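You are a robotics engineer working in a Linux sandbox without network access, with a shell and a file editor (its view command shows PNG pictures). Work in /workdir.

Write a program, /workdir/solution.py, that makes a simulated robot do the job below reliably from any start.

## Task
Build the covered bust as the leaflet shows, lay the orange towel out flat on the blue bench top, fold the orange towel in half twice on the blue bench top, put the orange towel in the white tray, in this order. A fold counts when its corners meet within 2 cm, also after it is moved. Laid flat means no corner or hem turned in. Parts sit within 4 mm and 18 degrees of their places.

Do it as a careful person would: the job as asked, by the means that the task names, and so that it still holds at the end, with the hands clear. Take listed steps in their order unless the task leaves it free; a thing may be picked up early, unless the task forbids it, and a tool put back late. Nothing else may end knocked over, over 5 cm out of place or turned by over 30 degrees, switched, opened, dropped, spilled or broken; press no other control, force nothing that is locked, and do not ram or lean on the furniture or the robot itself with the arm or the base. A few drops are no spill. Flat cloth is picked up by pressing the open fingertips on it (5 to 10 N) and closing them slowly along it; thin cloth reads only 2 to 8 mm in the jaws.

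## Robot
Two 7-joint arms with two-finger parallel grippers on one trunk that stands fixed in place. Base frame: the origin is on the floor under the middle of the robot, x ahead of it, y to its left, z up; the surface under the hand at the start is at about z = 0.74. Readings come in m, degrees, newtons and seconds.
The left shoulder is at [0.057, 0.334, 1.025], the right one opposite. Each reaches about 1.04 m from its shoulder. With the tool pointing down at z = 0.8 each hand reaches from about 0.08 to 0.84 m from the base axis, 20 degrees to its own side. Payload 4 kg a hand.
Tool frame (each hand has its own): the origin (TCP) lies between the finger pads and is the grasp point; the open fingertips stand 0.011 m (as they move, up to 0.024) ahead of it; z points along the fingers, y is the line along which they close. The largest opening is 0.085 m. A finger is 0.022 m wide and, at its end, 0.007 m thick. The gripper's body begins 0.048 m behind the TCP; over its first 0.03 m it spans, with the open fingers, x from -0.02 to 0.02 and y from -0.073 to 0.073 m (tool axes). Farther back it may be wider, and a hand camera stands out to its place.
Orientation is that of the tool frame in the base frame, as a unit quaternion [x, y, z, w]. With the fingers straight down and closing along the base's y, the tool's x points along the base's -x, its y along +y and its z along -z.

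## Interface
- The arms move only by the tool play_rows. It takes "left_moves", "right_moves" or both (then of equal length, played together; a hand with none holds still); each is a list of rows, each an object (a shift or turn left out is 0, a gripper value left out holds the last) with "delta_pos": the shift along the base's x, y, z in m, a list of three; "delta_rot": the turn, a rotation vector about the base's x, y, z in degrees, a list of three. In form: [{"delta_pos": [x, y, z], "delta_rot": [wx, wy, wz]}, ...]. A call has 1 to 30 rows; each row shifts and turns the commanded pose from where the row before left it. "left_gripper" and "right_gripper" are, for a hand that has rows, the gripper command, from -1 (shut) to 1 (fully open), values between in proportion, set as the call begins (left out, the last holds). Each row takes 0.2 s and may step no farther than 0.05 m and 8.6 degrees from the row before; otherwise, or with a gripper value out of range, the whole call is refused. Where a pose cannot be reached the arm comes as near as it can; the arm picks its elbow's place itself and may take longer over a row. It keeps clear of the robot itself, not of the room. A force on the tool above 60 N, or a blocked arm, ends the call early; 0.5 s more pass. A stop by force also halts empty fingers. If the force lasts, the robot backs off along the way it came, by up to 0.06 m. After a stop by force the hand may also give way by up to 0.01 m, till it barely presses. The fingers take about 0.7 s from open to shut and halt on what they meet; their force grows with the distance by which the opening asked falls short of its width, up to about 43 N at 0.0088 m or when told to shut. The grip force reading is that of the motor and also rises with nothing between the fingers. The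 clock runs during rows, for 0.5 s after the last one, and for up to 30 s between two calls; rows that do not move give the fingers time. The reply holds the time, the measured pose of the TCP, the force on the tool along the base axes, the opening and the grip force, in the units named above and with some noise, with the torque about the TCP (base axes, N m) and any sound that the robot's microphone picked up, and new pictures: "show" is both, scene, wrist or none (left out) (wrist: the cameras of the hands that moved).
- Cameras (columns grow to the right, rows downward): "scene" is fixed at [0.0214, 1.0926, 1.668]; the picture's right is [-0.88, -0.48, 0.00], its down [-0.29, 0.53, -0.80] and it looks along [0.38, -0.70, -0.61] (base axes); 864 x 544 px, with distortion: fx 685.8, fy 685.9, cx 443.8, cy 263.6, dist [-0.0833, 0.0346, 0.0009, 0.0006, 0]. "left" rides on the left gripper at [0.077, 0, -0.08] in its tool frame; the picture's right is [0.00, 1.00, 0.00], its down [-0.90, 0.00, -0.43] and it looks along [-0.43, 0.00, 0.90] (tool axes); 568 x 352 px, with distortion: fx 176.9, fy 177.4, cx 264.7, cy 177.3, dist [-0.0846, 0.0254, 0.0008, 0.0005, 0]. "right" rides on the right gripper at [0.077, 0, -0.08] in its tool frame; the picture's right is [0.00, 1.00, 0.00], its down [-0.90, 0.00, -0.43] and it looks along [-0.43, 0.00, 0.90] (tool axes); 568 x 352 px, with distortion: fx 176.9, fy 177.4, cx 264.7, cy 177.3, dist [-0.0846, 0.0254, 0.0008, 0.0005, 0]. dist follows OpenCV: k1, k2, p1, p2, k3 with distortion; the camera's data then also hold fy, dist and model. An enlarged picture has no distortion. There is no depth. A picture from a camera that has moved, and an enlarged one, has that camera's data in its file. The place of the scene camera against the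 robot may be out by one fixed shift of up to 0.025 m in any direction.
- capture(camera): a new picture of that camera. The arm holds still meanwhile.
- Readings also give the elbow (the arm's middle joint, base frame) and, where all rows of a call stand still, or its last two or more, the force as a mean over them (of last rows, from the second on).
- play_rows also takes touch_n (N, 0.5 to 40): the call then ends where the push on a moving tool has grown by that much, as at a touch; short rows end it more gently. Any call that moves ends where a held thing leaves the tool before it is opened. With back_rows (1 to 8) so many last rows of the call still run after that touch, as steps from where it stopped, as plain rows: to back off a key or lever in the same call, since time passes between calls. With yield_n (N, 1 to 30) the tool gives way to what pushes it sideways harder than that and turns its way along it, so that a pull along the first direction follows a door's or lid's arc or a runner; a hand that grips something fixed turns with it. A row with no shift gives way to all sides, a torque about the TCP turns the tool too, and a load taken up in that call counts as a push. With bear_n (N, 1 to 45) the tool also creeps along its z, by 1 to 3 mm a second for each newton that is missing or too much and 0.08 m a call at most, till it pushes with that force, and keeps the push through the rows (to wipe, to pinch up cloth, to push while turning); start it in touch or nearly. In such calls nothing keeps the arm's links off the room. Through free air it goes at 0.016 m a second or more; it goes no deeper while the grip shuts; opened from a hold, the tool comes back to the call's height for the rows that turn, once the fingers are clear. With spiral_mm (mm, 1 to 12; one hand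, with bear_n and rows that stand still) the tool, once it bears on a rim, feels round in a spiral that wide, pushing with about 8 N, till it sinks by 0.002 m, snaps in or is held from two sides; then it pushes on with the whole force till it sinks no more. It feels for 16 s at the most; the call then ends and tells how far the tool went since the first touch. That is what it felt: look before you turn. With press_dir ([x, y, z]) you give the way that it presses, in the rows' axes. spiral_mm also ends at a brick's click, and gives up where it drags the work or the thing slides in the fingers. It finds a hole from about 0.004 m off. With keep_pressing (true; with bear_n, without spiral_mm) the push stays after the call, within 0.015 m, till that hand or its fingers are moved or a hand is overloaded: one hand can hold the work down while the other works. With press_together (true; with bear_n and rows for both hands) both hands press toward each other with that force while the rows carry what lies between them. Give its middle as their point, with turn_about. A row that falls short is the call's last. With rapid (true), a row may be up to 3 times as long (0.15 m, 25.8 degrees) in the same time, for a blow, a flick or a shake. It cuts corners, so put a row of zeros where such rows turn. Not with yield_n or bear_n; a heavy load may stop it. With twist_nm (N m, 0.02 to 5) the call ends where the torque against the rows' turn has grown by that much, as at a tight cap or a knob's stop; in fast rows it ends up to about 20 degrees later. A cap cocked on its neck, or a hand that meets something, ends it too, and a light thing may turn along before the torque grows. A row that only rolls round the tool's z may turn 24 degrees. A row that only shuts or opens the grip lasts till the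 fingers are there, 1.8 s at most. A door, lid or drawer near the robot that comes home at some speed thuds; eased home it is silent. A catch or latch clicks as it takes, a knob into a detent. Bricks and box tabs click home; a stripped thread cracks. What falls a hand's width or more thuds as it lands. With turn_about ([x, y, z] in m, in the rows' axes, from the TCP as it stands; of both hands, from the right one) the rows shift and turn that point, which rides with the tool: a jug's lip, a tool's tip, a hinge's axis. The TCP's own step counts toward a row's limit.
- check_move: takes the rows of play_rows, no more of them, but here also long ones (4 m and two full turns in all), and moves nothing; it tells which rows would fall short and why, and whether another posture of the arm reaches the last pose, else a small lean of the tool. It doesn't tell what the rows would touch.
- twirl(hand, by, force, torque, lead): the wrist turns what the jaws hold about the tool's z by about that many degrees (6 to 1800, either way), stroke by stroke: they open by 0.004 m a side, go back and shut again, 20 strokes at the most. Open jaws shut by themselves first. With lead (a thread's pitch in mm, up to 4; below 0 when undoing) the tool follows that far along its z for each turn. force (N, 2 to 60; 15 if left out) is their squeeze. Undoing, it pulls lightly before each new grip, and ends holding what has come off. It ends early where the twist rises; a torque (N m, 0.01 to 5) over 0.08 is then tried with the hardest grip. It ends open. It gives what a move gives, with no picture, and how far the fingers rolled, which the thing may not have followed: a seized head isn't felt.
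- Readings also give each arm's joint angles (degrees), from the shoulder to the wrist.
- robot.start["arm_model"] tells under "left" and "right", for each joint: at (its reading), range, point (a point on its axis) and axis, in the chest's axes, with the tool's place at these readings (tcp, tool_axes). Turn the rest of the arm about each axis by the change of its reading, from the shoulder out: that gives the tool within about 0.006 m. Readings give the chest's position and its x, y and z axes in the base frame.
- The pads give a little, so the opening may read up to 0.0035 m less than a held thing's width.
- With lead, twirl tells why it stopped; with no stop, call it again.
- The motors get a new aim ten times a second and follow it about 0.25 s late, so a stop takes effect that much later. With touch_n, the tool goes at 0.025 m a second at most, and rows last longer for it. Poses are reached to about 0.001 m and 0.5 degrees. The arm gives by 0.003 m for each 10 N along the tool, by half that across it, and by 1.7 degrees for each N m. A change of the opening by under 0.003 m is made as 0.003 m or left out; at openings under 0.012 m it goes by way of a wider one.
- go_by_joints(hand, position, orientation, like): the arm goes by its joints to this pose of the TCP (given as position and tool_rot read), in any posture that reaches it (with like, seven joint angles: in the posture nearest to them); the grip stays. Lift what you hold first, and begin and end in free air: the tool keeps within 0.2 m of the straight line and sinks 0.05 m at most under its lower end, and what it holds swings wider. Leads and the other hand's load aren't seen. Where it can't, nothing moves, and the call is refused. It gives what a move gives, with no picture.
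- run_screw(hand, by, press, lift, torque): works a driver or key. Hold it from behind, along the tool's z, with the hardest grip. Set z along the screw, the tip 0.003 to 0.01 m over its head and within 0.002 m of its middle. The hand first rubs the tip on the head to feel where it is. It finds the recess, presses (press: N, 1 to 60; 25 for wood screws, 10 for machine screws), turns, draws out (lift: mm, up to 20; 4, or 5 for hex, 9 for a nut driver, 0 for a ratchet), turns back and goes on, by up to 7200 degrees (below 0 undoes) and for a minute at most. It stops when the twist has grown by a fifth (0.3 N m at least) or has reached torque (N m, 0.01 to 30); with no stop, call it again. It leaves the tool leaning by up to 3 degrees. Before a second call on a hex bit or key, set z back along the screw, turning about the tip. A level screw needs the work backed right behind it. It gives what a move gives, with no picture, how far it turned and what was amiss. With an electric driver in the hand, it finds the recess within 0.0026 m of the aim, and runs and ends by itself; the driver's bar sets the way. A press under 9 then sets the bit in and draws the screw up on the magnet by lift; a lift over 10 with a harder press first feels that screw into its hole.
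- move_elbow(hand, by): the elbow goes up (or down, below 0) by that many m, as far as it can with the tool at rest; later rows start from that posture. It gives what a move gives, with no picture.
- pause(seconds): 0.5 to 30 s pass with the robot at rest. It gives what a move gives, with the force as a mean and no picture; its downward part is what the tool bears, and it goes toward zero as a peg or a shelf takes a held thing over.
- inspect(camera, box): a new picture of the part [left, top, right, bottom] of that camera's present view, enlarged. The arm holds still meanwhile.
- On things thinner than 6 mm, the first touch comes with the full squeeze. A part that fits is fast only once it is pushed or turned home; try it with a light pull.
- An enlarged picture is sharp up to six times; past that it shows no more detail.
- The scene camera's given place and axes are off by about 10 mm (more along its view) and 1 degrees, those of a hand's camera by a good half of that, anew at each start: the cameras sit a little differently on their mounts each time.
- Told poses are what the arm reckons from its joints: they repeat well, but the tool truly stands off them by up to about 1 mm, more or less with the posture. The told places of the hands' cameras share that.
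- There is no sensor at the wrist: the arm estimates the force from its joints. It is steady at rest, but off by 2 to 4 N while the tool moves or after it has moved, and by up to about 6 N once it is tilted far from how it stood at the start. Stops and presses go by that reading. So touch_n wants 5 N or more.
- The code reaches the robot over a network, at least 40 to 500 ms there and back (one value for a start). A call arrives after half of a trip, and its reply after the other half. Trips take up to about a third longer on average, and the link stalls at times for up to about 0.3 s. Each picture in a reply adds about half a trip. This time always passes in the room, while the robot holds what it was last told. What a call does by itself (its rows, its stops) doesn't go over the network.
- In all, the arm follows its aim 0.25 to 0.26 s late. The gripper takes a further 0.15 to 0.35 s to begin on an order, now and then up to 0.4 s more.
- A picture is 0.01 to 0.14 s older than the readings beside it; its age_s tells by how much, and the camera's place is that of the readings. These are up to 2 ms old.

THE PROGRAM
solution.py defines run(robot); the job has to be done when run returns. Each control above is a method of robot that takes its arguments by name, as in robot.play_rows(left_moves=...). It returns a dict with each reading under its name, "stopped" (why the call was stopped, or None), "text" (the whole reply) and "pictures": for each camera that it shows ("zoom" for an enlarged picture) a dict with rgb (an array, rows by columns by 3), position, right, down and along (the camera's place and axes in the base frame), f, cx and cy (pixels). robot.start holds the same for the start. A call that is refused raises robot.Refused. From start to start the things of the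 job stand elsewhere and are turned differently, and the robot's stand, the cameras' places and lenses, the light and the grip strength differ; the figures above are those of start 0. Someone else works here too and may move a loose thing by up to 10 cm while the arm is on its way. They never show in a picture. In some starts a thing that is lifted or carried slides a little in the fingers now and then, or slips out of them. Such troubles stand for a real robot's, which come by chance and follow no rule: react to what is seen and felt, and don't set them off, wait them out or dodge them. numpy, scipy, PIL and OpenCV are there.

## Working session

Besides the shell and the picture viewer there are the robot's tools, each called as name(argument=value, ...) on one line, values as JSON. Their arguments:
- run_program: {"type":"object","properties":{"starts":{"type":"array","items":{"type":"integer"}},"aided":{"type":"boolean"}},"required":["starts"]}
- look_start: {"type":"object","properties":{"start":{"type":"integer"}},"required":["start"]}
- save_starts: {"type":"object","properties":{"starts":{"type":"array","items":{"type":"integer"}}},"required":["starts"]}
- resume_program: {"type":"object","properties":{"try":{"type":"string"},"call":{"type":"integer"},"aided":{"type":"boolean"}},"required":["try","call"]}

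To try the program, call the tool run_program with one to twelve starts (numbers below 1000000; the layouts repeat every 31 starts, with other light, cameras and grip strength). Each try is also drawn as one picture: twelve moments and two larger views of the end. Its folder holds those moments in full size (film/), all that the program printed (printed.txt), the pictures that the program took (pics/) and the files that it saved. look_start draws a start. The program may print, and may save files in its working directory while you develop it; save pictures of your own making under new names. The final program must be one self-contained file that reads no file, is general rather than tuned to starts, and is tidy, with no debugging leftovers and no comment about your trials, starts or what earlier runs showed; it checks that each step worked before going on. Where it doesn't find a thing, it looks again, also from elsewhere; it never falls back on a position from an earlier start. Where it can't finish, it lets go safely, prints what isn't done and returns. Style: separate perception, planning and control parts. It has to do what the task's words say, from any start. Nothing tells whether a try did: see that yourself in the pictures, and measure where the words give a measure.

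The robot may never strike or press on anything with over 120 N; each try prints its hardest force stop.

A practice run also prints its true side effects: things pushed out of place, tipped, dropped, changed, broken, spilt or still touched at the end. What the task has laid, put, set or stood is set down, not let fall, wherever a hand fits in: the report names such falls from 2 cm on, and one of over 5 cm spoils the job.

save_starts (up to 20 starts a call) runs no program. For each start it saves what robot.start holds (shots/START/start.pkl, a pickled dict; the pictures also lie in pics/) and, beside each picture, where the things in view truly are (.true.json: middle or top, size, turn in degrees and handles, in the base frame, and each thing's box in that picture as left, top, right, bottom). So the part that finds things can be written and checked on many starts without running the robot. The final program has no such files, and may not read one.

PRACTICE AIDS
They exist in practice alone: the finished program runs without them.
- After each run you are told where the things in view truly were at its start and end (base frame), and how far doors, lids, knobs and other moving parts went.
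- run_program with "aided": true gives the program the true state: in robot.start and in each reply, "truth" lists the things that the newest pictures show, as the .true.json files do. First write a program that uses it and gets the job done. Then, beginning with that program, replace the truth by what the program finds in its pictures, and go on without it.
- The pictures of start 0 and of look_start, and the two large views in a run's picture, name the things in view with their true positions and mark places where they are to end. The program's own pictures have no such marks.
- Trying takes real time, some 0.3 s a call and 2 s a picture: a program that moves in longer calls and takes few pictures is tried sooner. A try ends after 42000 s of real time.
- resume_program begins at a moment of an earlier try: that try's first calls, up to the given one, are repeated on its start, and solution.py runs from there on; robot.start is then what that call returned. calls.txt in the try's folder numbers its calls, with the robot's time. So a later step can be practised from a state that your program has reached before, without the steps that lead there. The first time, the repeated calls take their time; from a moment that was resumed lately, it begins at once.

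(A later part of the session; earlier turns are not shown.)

```bash
cd /workdir && cat src/70_towel* src/80_run*
```

```text
# ======================================================================================
# Job: the towel
# ======================================================================================


class Towel:
    """Lays the towel out flat, folds it twice and puts it in the tray."""

    def __init__(self, place):
        self.place, self.arms = place, place.arms
        self.site = find_site(place.plan, place.obstacles())
        self.near = np.array([self.site.front + 0.22, self.site.middle])
        self.folds, self.crease_side, self.poor_lays = 0, None, 0
        self.held_side, self.dragged, self.ironed = None, set(), set()
        debug(f'site {self.site[:2]}')

    def fold_and_stow(self):
        """Look, and make the move that the towel is ready for. Where a fold has gone wrong, it is laid out anew."""
        for _ in range(60):
            cloth = self.see()
            if self.folds == 2 and cloth.lies_quartered():
                debug('QUARTERED')
                if self.place.plan.tray_holds(cloth.outline):
                    return
                self.stow(cloth)
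            elif self.folds >= 1 and cloth.lies_halved() and self.fold(cloth, second_fold(cloth, self.site)):
                self.folds = 2
            elif cloth.lies_flat() and self.fold(cloth, first_fold(cloth, self.site)):
                self.folds = 1
            else:
                self.spread(cloth)
        raise Trouble("the towel did not come to lie as it should")

    def view_from_above(self, spot, distance=0.45):
        """A view straight down on the spot, with the other hand out of the way."""
        arms, target = self.arms, at_height(spot, 0)
        hand = "left" if spot[1] > 0 else "right"
        outward = unit((target - SHOULDER[hand])[:2])
        goals = [viewpoint(target, np.r_[SIDE[hand] * 180, [10, 0] + lean * outward], distance, 10) for lean in range(0, 45, 5)]
        goal = {**HOME, hand: next((goal for goal in goals if reachable(hand, *goal)), goals[-1])}
        arms.follow({each: [leaned_to_reach(each, np.r_[arms.position(each)[:2], max(arms.position(each)[2], 1.0)],
                                            arms.attitude(each)), goal[each]] for each in SIDE}, opening=FULL_OPENING, rest=1)
        return arms.look(hand, target, 0.48 * distance)

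    def see(self):
        """The towel as it lies now."""
        height = 0.002 * 2 ** self.folds + 0.004 * self.place.plan.tray_holds(self.near)
        for distance in (0.45, 0.45, 0.55, 0.45):
            view = self.view_from_above(self.near, distance)
            cloth = Cloth(view, self.near, height)
            debug_view(view, cloth)
            if cloth.area > 0.006:
                self.near = (cloth.outline.min(axis=0) + cloth.outline.max(axis=0)) / 2
                if cloth.whole:
                    return cloth
            else:
                self.place.survey(SURVEY[:3])
                if self.place.plan.towel.any():
                    self.near = np.median(self.place.plan.grid.spots(self.place.plan.towel), axis=0)
        if cloth.area <= 0.006:
            raise Trouble("the towel was not found")
        return cloth

    def holding(self, hands):
        return all(0.0008 < self.arms.width(hand) < 0.02 for hand in hands)

    def come_down(self, cloth, holds):
        """Bring the open fingers to the cloth. False, with the hands still clear, if it has been moved meanwhile."""
        arms, paths = self.arms, approaches(holds)
        hand, (pinch, _) = next(iter(holds.items()))
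        for idle in SIDE.keys() - holds.keys():
            arms.go(idle, *HOME[idle])
        if not arms.follow({hand: path[:2] for hand, path in paths.items()}, opening=pinch.opening, rest=1):
            debug('hover short')
            arms.go_home()
            return False
        if not cloth.still_at(arms.look(hand, at_height(pinch.spot, 0), 0.06), pinch.spot):
            debug('towel moved')
            return False
        return arms.follow({hand: path[2:] for hand, path in paths.items()}, step=0.014)

    def take(self, cloth, holds):
        """Pinch the towel. False, with the fingers open again, if it was not caught."""
        arms = self.arms
        if not self.come_down(cloth, holds):
            return False
        arms.pinch({hand: pinch for hand, (pinch, _) in holds.items()})
        debug(f'pinched {[(hand, holds[hand][1][1], round(1000 * arms.width(hand), 1)) for hand in holds]}')
        if all(arms.width(hand) > 0.0014 for hand in holds):
            return True
        self.let_go(holds)
        return False

    def let_go(self, hands, outward=(0, 0), stroke=0.012):
        """Open so that the inner fingers stay, stroke the pinched fold outward as far as there is room, and rise."""
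        arms, opening, outward = self.arms, 0.024, np.array(outward)
        starts = {hand: arms.waypoint(hand) for hand in hands}
        stroke = next((length for length in np.arange(stroke, 0, -0.004) if all(
            clearance(shifted(start, length * outward), hand_balls(opening), self.site.columns) > 0.005 for start in starts.values())), 0)
        arms.follow({hand: [shifted(start, min(opening / 2, stroke) * outward)] for hand, start in starts.items()},
                    step=0.008, opening=opening, rest=2)
        arms.follow({hand: [raised(shifted(start, stroke * outward), by) for by in (0, 0.06)] for hand, start in starts.items()},
                    step=0.009)

    def laid_anew(self, near, held_side=None):
        self.near, self.held_side, self.dragged, self.ironed = near, held_side, set(), set()

    def trail(self, hand, middle):
        """Hang the towel from the hand and lay it across the bench. The other hand goes out of the way first."""
        arms = self.arms
        for idle in SIDE.keys() - {hand}:
            arms.follow({idle: [raised(arms.waypoint(idle), 0.06), HOME[idle]]}, opening=PINCH_OPENING)
        done = arms.follow({hand: trailing_path(hand, arms.waypoint(hand), middle, self.site)}, step=0.022, turn=6)
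        debug(f'trailed {hand} {done} {arms.width(hand)}')
        self.laid_anew(arms.position(hand)[:2] - [0, SIDE[hand] * 0.2 * done])
        self.let_go([hand], (0, SIDE[hand]), STROKE)

    def give_up_hold(self):
        """Lay down whatever the hands still hold."""
        holder = max(SIDE, key=lambda hand: self.holding([hand]))
        debug(f'give up {[self.arms.width(hand) for hand in SIDE]}')
        if self.holding([holder]):
            self.trail(holder, self.arms.position(holder)[:2])

    def stretch(self):
        """Draw the hands apart until the cloth between them is taut. Returns the span just short of that."""
        arms, step = self.arms, 0.008
        arms.grip(SIDE, 0, rest=3)
        slack = arms.tension()
        while self.holding(SIDE):
            span = np.linalg.norm(arms.position("left") - arms.position("right"))
            if span > 1.04 * TOWEL_LENGTH or arms.tension() - slack > 5:
                debug(f'stretched {span:.3f}')
                return span - step
            arms.follow({hand: [shifted(arms.waypoint(hand), [0, side * step / 2])] for hand, side in SIDE.items()}, rest=2)
        return np.inf

    def lay(self, span, inward, short):
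        """Lay the sheet that hangs between the hands, with its long side across the bench."""
        arms, site = self.arms, self.site
        paths, outward, held_side = forward_paths(site, span, arms.yaw), (1, 0), 2
        for sideways, way in sideways_paths(site, span, arms.yaw, inward) if short and span < 0.8 * TOWEL_LENGTH else ():
            if arms.can_follow(sideways):
                paths, outward, held_side = sideways, (0, way), 2 + way
                break
        done = arms.follow(paths, step=0.022, turn=6)
        debug(f'laid inward {inward} outward {outward} {done}')
        if done:
            self.let_go(SIDE, outward, STROKE)
            self.laid_anew(np.array([site.front + 0.18, site.middle]), held_side)
        return done

    def lay_by_hem(self, cloth, pinches, short):
        """Take the towel at both ends of a hem and lay it. False if the arms cannot do that."""
        arms = self.arms
        for holds, paths in islice(two_hand_holds(pinches, self.site), 20):
            if arms.can_follow({hand: path[::3] + paths[hand] for hand, path in approaches(holds).items()}):
                break
        else:
            return False
        if self.take(cloth, holds):
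            span = self.stretch() if arms.follow(paths, step=0.025, turn=6) else np.inf
            pinch, (_, attitude) = holds["left"]
            if not (span < TOWEL_LENGTH and self.lay(span, turned(pinch.inward, arms.yaw["left"] - attitude[0]), short)):
                self.give_up_hold()
        return True

    def lay_by_corner(self, cloth):
        """Hang the towel from one hand and lay it, so that its corners come to show."""
        for holds in one_hand_holds(cloth, self.site)[:12]:
            if self.arms.can_follow(approaches(holds)):
                if self.take(cloth, holds):
                    self.trail(*holds, cloth.middle)
                return

    def smooth(self, cloth):
        """Drag the open towel so that a hem or corner that lies under it rolls out. False if no such drag is left."""
        side, drags = smoothing_drag(cloth, self.site, self.held_side, self.dragged) or (None, None)
        if side is None or len(self.dragged) >= 3:
            return False
        holds = {hand: (Pinch(start[0][:2], opening=0.012), start) for hand, (start, _) in drags.items()}
        if self.come_down(cloth, holds):
            self.arms.drag({hand: shift for hand, (_, shift) in drags.items()}, 0.012)
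            self.arms.follow({hand: [raised(self.arms.waypoint(hand), 0.05)] for hand in drags}, step=0.02)
            self.dragged.add(side)
            debug(f'dragged from side {side} {[1000 * shift for _, shift in drags.values()]}')
        return True

    def iron(self, cloth):
        """Stroke a corner that is turned up outward, with the other hand holding the towel. False if none is left."""
        arms = self.arms
        for corner in np.argsort(-cloth.corner_gaps):
            plan = corner_stroke(cloth, self.site, corner)
            if cloth.corner_gaps[corner] > 0.006 and corner not in self.ironed and plan is not None:
                holder, hold, stroker, path = plan
                if self.come_down(cloth, {hand: (Pinch(start[0][:2], opening=0), start) for hand, start in ((holder, hold), (stroker, path[1]))}):
                    arms.hold_down(holder)
                    ok = arms.follow({stroker: path[1:]}, step=0.012)
                    arms.shift(holder, 0.05 * UP, step=0.02)
                    self.ironed.add(corner)
                    debug(f'ironed {corner} {ok} {1000 * cloth.corner_gaps}')
                return True
        return False

    def spread(self, cloth):
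        """One move toward a flat towel: tidy it if it lies open, else lay it by a hem whose ends show, or by a corner."""
        remedies = (self.iron, self.smooth) if self.dragged else (self.smooth, self.iron)
        if cloth.lies_open() and any(remedy(cloth) for remedy in remedies):
            return
        self.poor_lays = 0 if cloth.lies_open() else self.poor_lays + 1
        pairs = [pair for pair in (long_side_pinches if cloth.lies_open() else hem_pinches)(cloth)
                 if pair[0] > 0.15 and all(on_the_bench(pinch, self.site) for pinch in pair[1])]
        pairs.sort(key=lambda pair: 0.5 * (pair[1][0].spot[0] + pair[1][1].spot[0]) - pair[0])
        debug(f'pairs {[(round(float(odds), 2), np.round(1000 * np.r_[p[0].spot, p[1].spot]).astype(int).tolist(), int(s)) for odds, p, s in pairs[:2]]}')
        if self.poor_lays > 3 or self.folds == 2 or not any(self.lay_by_hem(cloth, *pair[1:]) for pair in pairs):
            self.lay_by_corner(cloth)
            self.poor_lays = 0
        self.folds = 0

    def fold(self, cloth, fold):
        """One try at that fold. False if the towel lies where the hands cannot make it."""
        arms = self.arms
        if not workable({hand: path[2:] for hand, path in approaches(fold.holds).items()}, self.site, FOLD_OPENING):
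            debug('fold not workable')
            return False
        debug(f'FOLD {self.folds + 1}')
        if self.take(cloth, fold.holds):
            if arms.follow(fold.hoist, step=0.02, turn=6, rest=2) and arms.follow(fold.lay, step=0.015):
                self.let_go(SIDE, (1, 0))
                self.laid_anew(np.array([self.site.front + 0.13, self.site.middle]))
                self.crease_side = direction(0)
            else:
                self.give_up_hold()
        return True

    def stow(self, cloth):
        """One try at drawing the folded towel into the tray by its crease."""
        arms = self.arms
        self.find_tray()
        holds, path = stowing(cloth, self.crease_side, self.place.plan.tray, self.site)
        if self.take(cloth, holds):
            arms.follow(path, step=0.015)
            self.crease_side = direction(arms.yaw["right"])
            self.near = arms.position("right")[:2] - 0.08 * self.crease_side
            arms.unpinch(holds, STOW_OPENING)
            arms.shift("right", 0.07 * UP, step=0.015)

    def find_tray(self):
        plan = self.place.plan
        if plan.tray is None or not plan.find_tray([self.view_from_above(plan.tray[:2])], 0.03):
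            debug('tray not seen')
            self.place.survey()
        if self.place.plan.tray is None:
            raise Trouble("the tray was not found")
        debug(f'tray {self.place.plan.tray * [1000, 1000, 1]} {TRUTH["white tray"]["centre"]}')
        self.site = self.site._replace(columns=self.place.obstacles())

# ======================================================================================
# Job: the whole of it
# ======================================================================================


def run(robot):
    arms = Arms(robot)
    place = Workplace(arms)
    bust = Bust(place)
    to_do = ["build the covered bust", "lay the towel flat, fold it twice and put it in the tray"]
    try:
        place.survey()
        bust.build()
        to_do.pop(0)
        arms.go_home()
        Towel(place).fold_and_stow()
        to_do.pop(0)
        arms.go_home()
        if not bust.covered():
            to_do.append("keep the bust covered")
            raise Trouble("the cover no longer shows on the stand")
        print("The covered bust is built, and the folded towel lies in the tray.")
    except (Trouble, robot.Refused) as trouble:
        print(f"Not done: {'; '.join(to_do)} ({trouble}).")
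        arms.set_down()
    arms.go_home()
```

```bash
cd /workdir && cat src/00_head* src/30_cloth* src/50_control* src/55_work*
```

```text
"""Build the covered dog bust, spread and fold the orange towel, and put it in the white tray.

The file has four parts:
  perception  turns the hand cameras' pictures into places and shapes,
  planning    chooses grasps and paths from those,
  control     moves the arms and reads them,
  job         runs the steps in their order and checks each of them.
Lengths are in metres and angles in degrees, in the robot's base frame.
"""
from collections import namedtuple
from functools import cached_property
from itertools import combinations, islice, permutations, product

import cv2
import numpy as np
from scipy.ndimage import maximum_filter1d
from scipy.optimize import least_squares
from scipy.spatial import ConvexHull, cKDTree
from scipy.spatial.transform import Rotation

BENCH_Z = 0.74
SIDE = {"left": 1, "right": -1}
UP = np.array([0.0, 0.0, 1.0])


class Trouble(Exception):
    """A step that cannot be finished."""


def wrap(angle, period=360.0):
    return (angle + period / 2) % period - period / 2


def heading(vector):
    return float(np.degrees(np.arctan2(vector[1], vector[0])))


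def direction(angle):
    return np.array([np.cos(np.radians(angle)), np.sin(np.radians(angle))])


def turned(points, angle):
    """Points (x, y or x, y, z) turned about the vertical."""
    points = np.array(points, float)
    c, s = direction(angle)
    points[..., :2] = points[..., :2] @ np.array([[c, s], [-s, c]])
    return points


def unit(vector):
    return vector / max(np.linalg.norm(vector), 1e-9)


def at_height(xy, height):
    """The point that lies so high over the bench."""
    return np.array([xy[0], xy[1], BENCH_Z + height])


def tool_rotation(attitude):
    """Attitude is (yaw, lean to x, lean to y); all zero has the fingers down, closing along y."""
    yaw, lean_x, lean_y = attitude
    return (Rotation.from_rotvec([lean_y, -lean_x, 0], degrees=True)
            * Rotation.from_euler("z", yaw, degrees=True) * Rotation.from_quat([0, 1, 0, 0]))


def tool_attitude(rotation, near_yaw):
    x, y, z = rotation.apply(UP)
    lean = np.degrees(np.arctan2(np.hypot(x, y), -z)) * unit(np.array([x, y]))
    yaw = heading((Rotation.from_rotvec([-lean[1], lean[0], 0], degrees=True) * rotation).apply([-1, 0, 0]))
    return np.array([near_yaw + wrap(yaw - near_yaw), *lean])

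# ======================================================================================
# Perception: the towel
# ======================================================================================

TOWEL_WIDTH, TOWEL_LENGTH = 0.274, 0.375  # the stripes run beside the short hems
STRIPES = np.repeat(np.float32([0, 1, 0, 1, 0]), [12, 18, 13, 18, 12])  # their lightness, each half millimetre across
STRIPES_INSET = 0.0415  # from the hem to the middle of the pair
# hems: the directions of the two edges that leave the tip; striped: which of them has the stripes beside it;
# score: how much it looks like one of the towel's own corners rather than the end of a fold
Corner = namedtuple("Corner", "tip hems striped score")
Box = namedtuple("Box", "corners axes sides")  # corners: near left, near right, far right, far left


class Cloth:
    """The towel's outline and stripes, as a view from above shows them."""

    def __init__(self, view, near, height=0.002):
        self.view, self.height = view, height
        self.grid = grid = Grid(near[:2] - 0.35, near[:2] + 0.35, 0.001)
        orange, stripes = (grid.draw(view, view.shows(material, 1), height) for material in ("cloth", "stripe"))
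        body = cv2.morphologyEx(orange, cv2.MORPH_OPEN, grid.disc(0.008))
        orange &= cv2.dilate(cv2.morphologyEx(body, cv2.MORPH_CLOSE, grid.disc(0.045)), grid.disc(0.01))
        banded = orange | stripes & cv2.morphologyEx(orange, cv2.MORPH_CLOSE, grid.disc(0.09))
        patches = contours_of(cv2.medianBlur(cv2.morphologyEx(banded, cv2.MORPH_CLOSE, disc(5)), 3))
        patch = max(patches, key=cv2.contourArea, default=np.zeros((1, 1, 2), np.int32))
        self.mask = cv2.fillPoly(np.zeros_like(orange), [patch], 1)
        self.stripes = self.mask & stripes
        self.outline = grid.outline(patch)
        self.area = self.mask.sum() * grid.cell ** 2
        self.middle = grid.spots(self.mask).mean(axis=0)
        in_sight = cv2.erode(grid.draw(view, np.ones(view.rgb.shape[:2], np.uint8), height), disc(9), borderValue=0)
        self.whole = bool(grid.sample(in_sight, self.outline).all())

    def edge(self, index, way, start, end):
        """The outline's points between those distances from one of its points, going that way round."""
        points = self.outline[(index + way * np.arange(int(2 * end / self.grid.cell))) % len(self.outline)]
        far = np.maximum.accumulate(np.linalg.norm(points - points[0], axis=1))
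        return points[(far >= min(start, far[-1])) & (far <= end)]

    @cached_property
    def corners(self):
        """The points of the outline, the likest to one of the towel's own corners first."""
        ahead, behind = (np.roll(self.outline, steps, axis=0) for steps in (-18, 18))
        bulge = np.linalg.norm((ahead + behind) / 2 - self.outline, axis=1) * self.grid.sample(self.mask, (ahead + behind) / 2)
        peaks = np.nonzero((bulge > 0.007) & (bulge == maximum_filter1d(bulge, 31, mode="wrap")))[0]
        peaks = peaks[np.diff(peaks, prepend=-9) > 8]
        return sorted(map(self.corner_at, peaks), key=lambda corner: -corner.score)

    def corner_at(self, index):
        tip = self.outline[index]
        edges = [self.edge(index, way, 0.004, 0.026) for way in (1, -1)]
        hems = np.array([unit(edge[len(edge) // 2:].mean(axis=0) - edge[:len(edge) // 2 + 1].mean(axis=0)) for edge in edges])
        bend = np.degrees(np.arccos(np.clip(hems[0] @ hems[1], -1, 1)))
        blunt = 0.0
        if 30 < bend < 150:
            reach = np.linalg.solve(np.c_[hems[0], -hems[1]], edges[1].mean(axis=0) - edges[0].mean(axis=0))[0]
            blunt = np.linalg.norm(edges[0].mean(axis=0) + reach * hems[0] - tip)

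        def striped(along, inside):
            spots = np.array(list(product(np.linspace(*along, 12), np.linspace(*inside, 12))))
            return [self.grid.sample(self.stripes, tip + spots @ order).mean() for order in (hems, hems[::-1])]

        crossing = striped((0.022, 0.05), (0.004, 0.022))
        score = (np.exp(-((bend - 90) / 35) ** 2 - (blunt / 0.008) ** 2) * min(max(crossing) / 0.35 + 0.05, 1)
                 * (1 - min(crossing)) ** 2 * (1 - striped((0.002, 0.018), (0.002, 0.018))[0]) ** 4)
        return Corner(tip, hems, int(np.argmin(crossing)), float(score))

    def hem_from(self, corner, hem):
        """The outline from the corner on for as long as it runs smoothly, and so still is that hem."""
        index = np.linalg.norm(self.outline - corner.tip, axis=1).argmin()
        points = self.edge(index, 1 - 2 * hem, 0, TOWEL_WIDTH)[::6]
        ways = np.array([heading(b - a) for a, b in zip(points, points[3:])]) - heading(corner.hems[hem])
        kinks = (np.abs(wrap(ways[3:] - ways[:-3])) > 28) | (np.abs(wrap(ways[3:])) > 45)
        return points[:np.argmax(np.r_[kinks, True]) + 4]

    @cached_property
    def box(self):
        """The least rectangle round the outline, with its axes (about along x and y) and its sides along them."""
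        middle, _, angle = cv2.minAreaRect(self.outline.astype(np.float32))
        axes = turned(np.eye(2), wrap(angle, 90))
        sides = np.ptp(self.outline @ axes.T, axis=0)
        return Box(middle + np.array([[-1, 1], [-1, -1], [1, -1], [1, 1]]) * sides / 2 @ axes, axes, sides)

    def shortfall(self, side):
        """How far the outline stays inside that side of its box (near, right, far, left), along the side."""
        return cKDTree(self.outline).query(np.linspace(*self.box.corners[[side, (side + 1) % 4]], 25))[0]

    @cached_property
    def corner_gaps(self):
        """How far the outline stays from each corner of its quadrilateral."""
        return cKDTree(self.outline).query(self.quadrilateral[0])[0]

    def nearest_inside(self, spot, inset):
        """The point nearest to the spot that lies so far inside the outline."""
        spots = self.grid.spots(cv2.distanceTransform(self.mask, cv2.DIST_L2, 5) * self.grid.cell >= inset)
        return spots[np.linalg.norm(spots - spot, axis=1).argmin()]

    @cached_property
    def quadrilateral(self):
        """The four corners in which the outline's straightened sides meet, and how far the outline is off them."""
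        corners = self.box.corners
        for _ in range(3):
            gaps = np.array([distance_to_segment(self.outline, a, b) for a, b in zip(corners, np.roll(corners, -1, axis=0))])
            sides = [self.outline[gaps.argmin(axis=0) == side].astype(np.float32) for side in range(4)]
            if min(map(len, sides)) < 20:
                return corners, np.inf
            lines = [cv2.fitLine(side, cv2.DIST_L1, 0, 1e-4, 1e-4).reshape(2, 2) for side in sides]
            corners = np.array([a[1] + a[0] * np.linalg.lstsq(np.c_[a[0], -b[0]], b[1] - a[1], rcond=None)[0][0]
                                for a, b in zip(lines[-1:] + lines[:-1], lines)])
        return corners, max(gaps.min(axis=0).max(), cKDTree(self.outline).query(corners)[0].max())

    def measures(self, depth, breadth, slack, misfit):
        """Whether the outline is a rectangle of that size along x and y."""
        corners, off = self.quadrilateral
        sides = np.linalg.norm(corners - np.roll(corners, 1, axis=0), axis=1)
        return self.whole and off < misfit and np.abs(sides - [depth, breadth] * 2).max() < slack

    def lies_flat(self):
        return self.measures(TOWEL_WIDTH, TOWEL_LENGTH, 0.008, 0.008)

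    def lies_open(self):
        """Whether the towel lies across the bench with no more than a hem or a corner turned in."""
        return self.area > 0.84 * TOWEL_WIDTH * TOWEL_LENGTH and np.abs(self.box.sides - [TOWEL_WIDTH, TOWEL_LENGTH]).max() < 0.05

    def axis_near(self, way):
        return max(np.r_[self.box.axes, -self.box.axes], key=lambda axis: axis @ way)

    def overhang(self, end, side):
        """How far the lower layers stand out from the top layer's corner, toward that striped end and that open side.

        The top layer's stripes run to its corner; where they step aside, they are those of a lower layer.
        """
        axes = np.array([self.axis_near(end), self.axis_near(side)])
        outline = (self.outline - self.middle) @ axes.T
        along, across = outline[:, 0].max() + np.arange(-0.1, 0, 0.0005), np.arange(0, 0.1, 0.001)
        green = self.view.sample(self.middle + np.dstack(np.meshgrid(along, across)) @ axes, self.height)[..., 1]
        match = cv2.matchTemplate(green, STRIPES[None], cv2.TM_CCOEFF)
        course, strength = along[match.argmax(axis=1) + len(STRIPES) // 2], match.max(axis=1)
        steps = np.abs(course[4:] - course[:-4]) > 0.0022
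        last = np.argmax(np.r_[steps | (strength[2:-2] < 0.5 * strength[0]), True]) + 2
        corner = np.array([course[max(last - 5, 0)] + STRIPES_INSET, across[last]])
        return outline[(outline > corner - 0.07).all(axis=1)].max(axis=0, initial=0) - corner

    def fold_features(self, crease_side, folds):
        ahead = self.axis_near(crease_side)
        left = turned(ahead, 90)
        points = (self.outline - self.middle) @ np.c_[ahead, left]
        if folds == 1:
            return (self.overhang(-left, -ahead), self.overhang(left, -ahead),
                    [np.ptp(points[np.abs(points[:, 1] - at) < 0.02, 0]) for at in (-0.13, 0, 0.13)], np.ptp(points[:, 1]))
        return (self.overhang(-ahead, left), [np.ptp(points[np.abs(points[:, 1] - at) < 0.015, 0]) for at in (-0.04, 0.04)],
                [np.ptp(points[np.abs(points[:, 0] - at) < 0.025, 1]) for at in (-0.065, 0.06)])

    def lies_halved(self):
        return self.measures(TOWEL_WIDTH / 2, TOWEL_LENGTH, 0.009, 0.009)

    def lies_quartered(self, crease_side):
        return any(self.measures(*sides, 0.016, 0.011) for sides in permutations((TOWEL_WIDTH / 2, TOWEL_LENGTH / 2)))

    def still_at(self, view, spot):
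        """Whether a later view shows the towel round that spot as this one did."""
        spots = spot + np.array(list(product(np.linspace(-0.035, 0.035, 15), repeat=2)))
        orange, bare = (self.grid.sample(self.grid.draw(view, mask, 0.004), spots)
                        for mask in (view.shows("cloth"), view.shows("bench") & (view.tone[..., 2] > -0.6)))
        changed = np.where(self.grid.sample(self.mask, spots), bare, orange)
        return changed.mean() < 0.2


def distance_to_segment(points, start, end):
    shares = np.clip((points - start) @ (end - start) / max((end - start) @ (end - start), 1e-12), 0, 1)
    return np.linalg.norm(points - start - shares[:, None] * (end - start), axis=1)



# ======================================================================================
# Control
# ======================================================================================

FULL_OPENING = 0.085
HOME = {hand: (np.array([0.38, side * 0.33, 1.09]), np.array([side * 90.0, 0, 0])) for hand, side in SIDE.items()}
DOWN = [0, 0, -1]
EASY_POSTURE = [0, 10, 0, 95, 0, 75, 75]


def gripper_command(opening):
    return float(np.clip(2 * opening / FULL_OPENING - 1, -1, 1))


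class Arms:
    """Moves the two hands along waypoints (position, attitude) and keeps their latest readings."""

    def __init__(self, robot):
        self.robot = robot
        self.reading = robot.start
        self.lens = {hand: robot.start["pictures"][hand] for hand in SIDE}
        self.mount = {hand: np.zeros(6) for hand in SIDE}
        self.bench_tone = {hand: np.zeros(3) for hand in SIDE}
        self.yaw = {hand: heading(self.position(hand) - SHOULDER[hand])
                    + side * (165 - self.reading[hand + "_joint angles"][6]) for hand, side in SIDE.items()}

    def position(self, hand):
        return np.array(self.reading[hand + "_position"])

    def rotation(self, hand):
        return Rotation.from_quat(self.reading[hand + "_tool_rot"])

    def attitude(self, hand):
        return tool_attitude(self.rotation(hand), self.yaw[hand])

    def waypoint(self, hand):
        return self.position(hand), self.attitude(hand)

    def width(self, hand):
        return self.reading[hand + "_width"]

    def force(self, hand):
        return np.array(self.reading[hand + "_force"])

    def _rows(self, paths, step, turn):
        """Rows that take the hands through their waypoints together, and where they end."""
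        now = {hand: self.waypoint(hand) for hand in paths}
        rows = {hand: [] for hand in paths}
        for waypoints in zip(*paths.values()):
            goal = {hand: (now[hand][0] if position is None else np.array(position, float),
                           now[hand][1] if attitude is None else np.r_[attitude, 0.0, 0.0][:3])
                    for hand, (position, attitude) in zip(paths, waypoints)}
            count = max(1, *(int(np.ceil(max(np.linalg.norm(goal[hand][0] - now[hand][0]) / step,
                                             np.linalg.norm(goal[hand][1] - now[hand][1]) / turn)))
                             for hand in paths))
            for hand in paths:
                attitudes = np.linspace(now[hand][1], goal[hand][1], count + 1)
                for before, after in zip(attitudes, attitudes[1:]):
                    change = tool_rotation(after) * tool_rotation(before).inv()
                    rows[hand].append({"delta_pos": ((goal[hand][0] - now[hand][0]) / count).tolist(),
                                       "delta_rot": change.as_rotvec(degrees=True).tolist()})
            now = goal
        return rows, now

    def follow(self, paths, step=0.045, turn=8.0, opening=None, rest=0, **options):
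        """Play paths {hand: waypoints}; None in a waypoint keeps that part. True if all got to their ends."""
        rows, ends = self._rows(paths, step, turn)
        for hand in paths:
            rows[hand] += [{"delta_pos": [0, 0, 0]}] * rest
            if opening is not None:
                options[hand + "_gripper"] = gripper_command(opening)
        chunk = 20 if any(abs(ends[hand][1][0] - self.yaw[hand]) > 150 for hand in paths) else 30
        for first in range(0, len(rows[hand]), chunk):
            moves = {hand + "_moves": rows[hand][first:first + chunk] for hand in paths}
            self.reading = self.robot.play_rows(**moves, **options)
            for hand in paths:
                self.yaw[hand] = self.attitude(hand)[0]
            if self.reading["stopped"]:
                return False
        return all(np.linalg.norm(self.position(hand) - position) < 0.012
                   and np.linalg.norm(self.attitude(hand) - attitude) < 5 for hand, (position, attitude) in ends.items())

    def go(self, hand, position=None, attitude=None, **options):
        return self.follow({hand: [(position, attitude)]}, **options)

    def shift(self, hand, by, **options):
        return self.go(hand, self.position(hand) + by, **options)

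    def grip(self, hands, opening, rest=1, **options):
        """Set the opening with the hands at rest."""
        for hand in hands:
            options[hand + "_moves"] = [{"delta_pos": [0, 0, 0]}] * rest
            options[hand + "_gripper"] = gripper_command(opening)
        self.reading = self.robot.play_rows(**options)

    def pinch(self, pinches):
        """Press the open fingertips down and gather the cloth for the pinches {hand: pinch}, which have one opening."""
        opening, steps = next(iter(pinches.values())).opening, 4
        self.grip(pinches, opening, rest=5, bear_n=7, press_dir=DOWN)
        for step in range(1, steps + 1):
            orders = {hand + "_gripper": gripper_command(opening * (1 - step / steps)) for hand in pinches}
            for hand, pinch in pinches.items():
                orders[hand + "_moves"] = [{"delta_pos": [*(pinch.inward * opening / 2 / steps).tolist(), 0]}, {"delta_pos": [0, 0, 0]}]
            self.reading = self.robot.play_rows(**orders, bear_n=7, press_dir=DOWN)

    def unpinch(self, hands, opening):
        """Open the fingers with a light press, which spreads again what they had gathered."""
        for share in np.linspace(0, 1, 4):
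            self.grip(hands, share * opening, rest=2 + (share == 0), bear_n=4, press_dir=DOWN)

    def drag(self, shifts, opening):
        """Press the fingertips lightly on the cloth and slide it by the shifts {hand: shift}."""
        self.grip(shifts, opening, rest=4, bear_n=5, press_dir=DOWN)
        orders = {hand + "_moves": [{"delta_pos": [*(shift / 10).tolist(), 0]}] * 10 for hand, shift in shifts.items()}
        self.reading = self.robot.play_rows(**orders, bear_n=5, press_dir=DOWN)

    def hold_down(self, hand):
        """Press the shut fingers down until the hand is next moved."""
        self.grip([hand], 0, rest=4, bear_n=8, press_dir=DOWN, keep_pressing=True)

    def tension(self):
        """Twice the pull of what the hands hold between them."""
        return (self.force("right") - self.force("left")) @ unit(self.position("left") - self.position("right"))

    def can_follow(self, paths):
        rows, _ = self._rows(paths, 0.2, 40)
        try:
            text = self.robot.check_move(**{hand + "_moves": rows[hand] for hand in paths})["text"]
        except self.robot.Refused:
            return False
        return "short" not in text

    def set_down(self):
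        """Lower whatever the hands hold until it bears on something, and open them."""
        hands = [hand for hand in SIDE if self.width(hand) > 0.0008 and self.reading[hand + "_finger_force"] > 10]
        if hands:
            self.follow({hand: [(at_height(self.position(hand), 0.03), None)] for hand in hands}, step=0.005, touch_n=7)
            self.grip(hands, FULL_OPENING, rest=4)

    def go_home(self):
        """Raise both hands and draw them in, and undo any awkward posture of the arms."""
        self.follow({hand: [(np.r_[self.position(hand)[:2], max(self.position(hand)[2], 1.0)], None),
                            (HOME[hand][0], [self.yaw[hand]])] for hand in SIDE})
        for hand, (position, attitude) in HOME.items():
            try:
                self.reading = self.robot.go_by_joints(hand=hand, position=position.tolist(), like=EASY_POSTURE,
                                                       orientation=tool_rotation(attitude).as_quat().tolist())
                self.yaw[hand] = attitude[0]
            except self.robot.Refused:
                self.go(hand, position, attitude)

    def look(self, hand, target, radius):
        """An enlarged view of the hand's camera that takes in that radius round the target."""
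        lens, rotation = self.lens[hand], self.rotation(hand)
        local = (rotation.inv().apply(target - self.position(hand)) - CAMERA_PLACE) @ CAMERA_AXES
        flat = local[:2] / local[2]
        flat *= 1 + lens["dist"][0] * (flat @ flat) + lens["dist"][1] * (flat @ flat) ** 2
        size = np.array(lens["rgb"].shape[1::-1])
        half = np.clip(radius * lens["f"] / local[2], size[1] / 12, size[1] / 2)
        middle = np.clip(flat * lens["f"] + [lens["cx"], lens["cy"]], half, size - half)
        return self._enlarge(hand, np.r_[middle - half, middle + half])

    def look_around(self, hand):
        """Four overlapping views that take in what the hand's camera sees clear of the fingers."""
        return [self._enlarge(hand, np.array([left, top, left + 216, top + 134]))
                for top in (0, 100) for left in (70, 244)]

    def _enlarge(self, hand, box):
        reply = self.robot.inspect(camera=hand, box=np.round(box).astype(int).tolist())
        return View(reply["pictures"]["zoom"], self.mount[hand], self.bench_tone[hand])


# ======================================================================================
# Job: knowing the bench and getting about it
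# ======================================================================================

# yaw, lean forward, lean outward, and the spots that the left and the right camera look at
SURVEY = [(30, 0, 0, (0.58, 0.12), (0.58, -0.33)), (95, 12, 0, (0.60, 0.30), (0.60, -0.22)),
          (170, 20, 0, (0.60, 0.45), (0.60, -0.08)), (240, 10, 0, (0.58, 0.30), (0.58, -0.22)),
          (180, 15, 0, (0.58, 0.10), (0.58, -0.38)), (100, 12, 10, (0.62, 0.48), (0.58, -0.12))]


class Workplace:
    """What is known of the things on the bench, and the hands' ways round them."""

    def __init__(self, arms):
        self.arms = arms
        self.plan = None
        self.poses = dict.fromkeys((STAND, *PARTS, COVER))
        self.built = []

    def survey(self, stations=SURVEY):
        """Look the bench over with both hands. The first look also calibrates their cameras."""
        arms, pictures = self.arms, {hand: [] for hand in SIDE}
        arms.go_home()
        for yaw, forward, outward, *spots in stations:
            arms.follow({hand: [viewpoint(at_height(spot, 0), [side * yaw, forward, side * outward], 0.38, 12)]
                         for (hand, side), spot in zip(SIDE.items(), spots)}, rest=1)
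            for hand in SIDE:
                pictures[hand].append([view.picture for view in arms.look_around(hand)])
        arms.follow({hand: [HOME[hand]] for hand in SIDE})
        if self.plan is None:
            for hand in SIDE:
                arms.mount[hand] = fit_mount(pictures[hand])
                arms.bench_tone[hand] = find_bench_tone(sum(pictures[hand], []))
        views = [View(picture, arms.mount[hand], arms.bench_tone[hand])
                 for hand in SIDE for picture in sum(pictures[hand], [])]
        self.plan = BenchPlan(views)
        for thing, old in self.poses.items():
            if thing is STAND and old is not None:
                found = find(views, thing)
                old[:2] = old[:2] if found is None else found[:2]
            elif thing not in self.built:
                self.poses[thing] = find(views, thing)
                debug('surveyed', thing, self.poses[thing])

    def obstacles(self, *but):
        columns = [self.plan.columns()]
        for thing, pose in self.poses.items():
            if thing in self.built and thing not in but:
                columns.append(columns_of(thing, *seat_pose(thing, self.poses[STAND])))
            elif thing not in but and pose is not None:
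                columns.append(columns_of(thing, pose))
        return np.vstack(columns)

    def travel(self, hand, goal, held=None, load=np.zeros((0, 4)), **options):
        """Go to the waypoint over whatever stands in between. The load is balls in the tool frame."""
        balls = np.vstack([hand_balls(max(self.arms.width(hand), options.get("opening", 0))), load])
        path = route(hand, self.arms.waypoint(hand), goal, balls, self.obstacles(held))
        arrived = self.arms.follow({hand: path}, rest=1, **options)
        if not arrived: debug(f'travel short {goal} {self.arms.waypoint(hand)} {self.arms.reading[hand + "_joint angles"]}')
        return arrived

    def view_of(self, hand, spot, radius, height=0.3, aside=(0, 0)):
        """A view of the spot from that height and that far aside, or from as near there as the hand gets."""
        target = at_height(spot, 0.02)
        for extra in (0, 0.05, 0.1):
            goal = best_viewpoint(hand, target, np.r_[aside, height + extra], self.arms.yaw[hand], self.obstacles())
            if goal is not None:
                self.travel(hand, goal, opening=FULL_OPENING)
                break
        return self.arms.look(hand, target, radius)
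```

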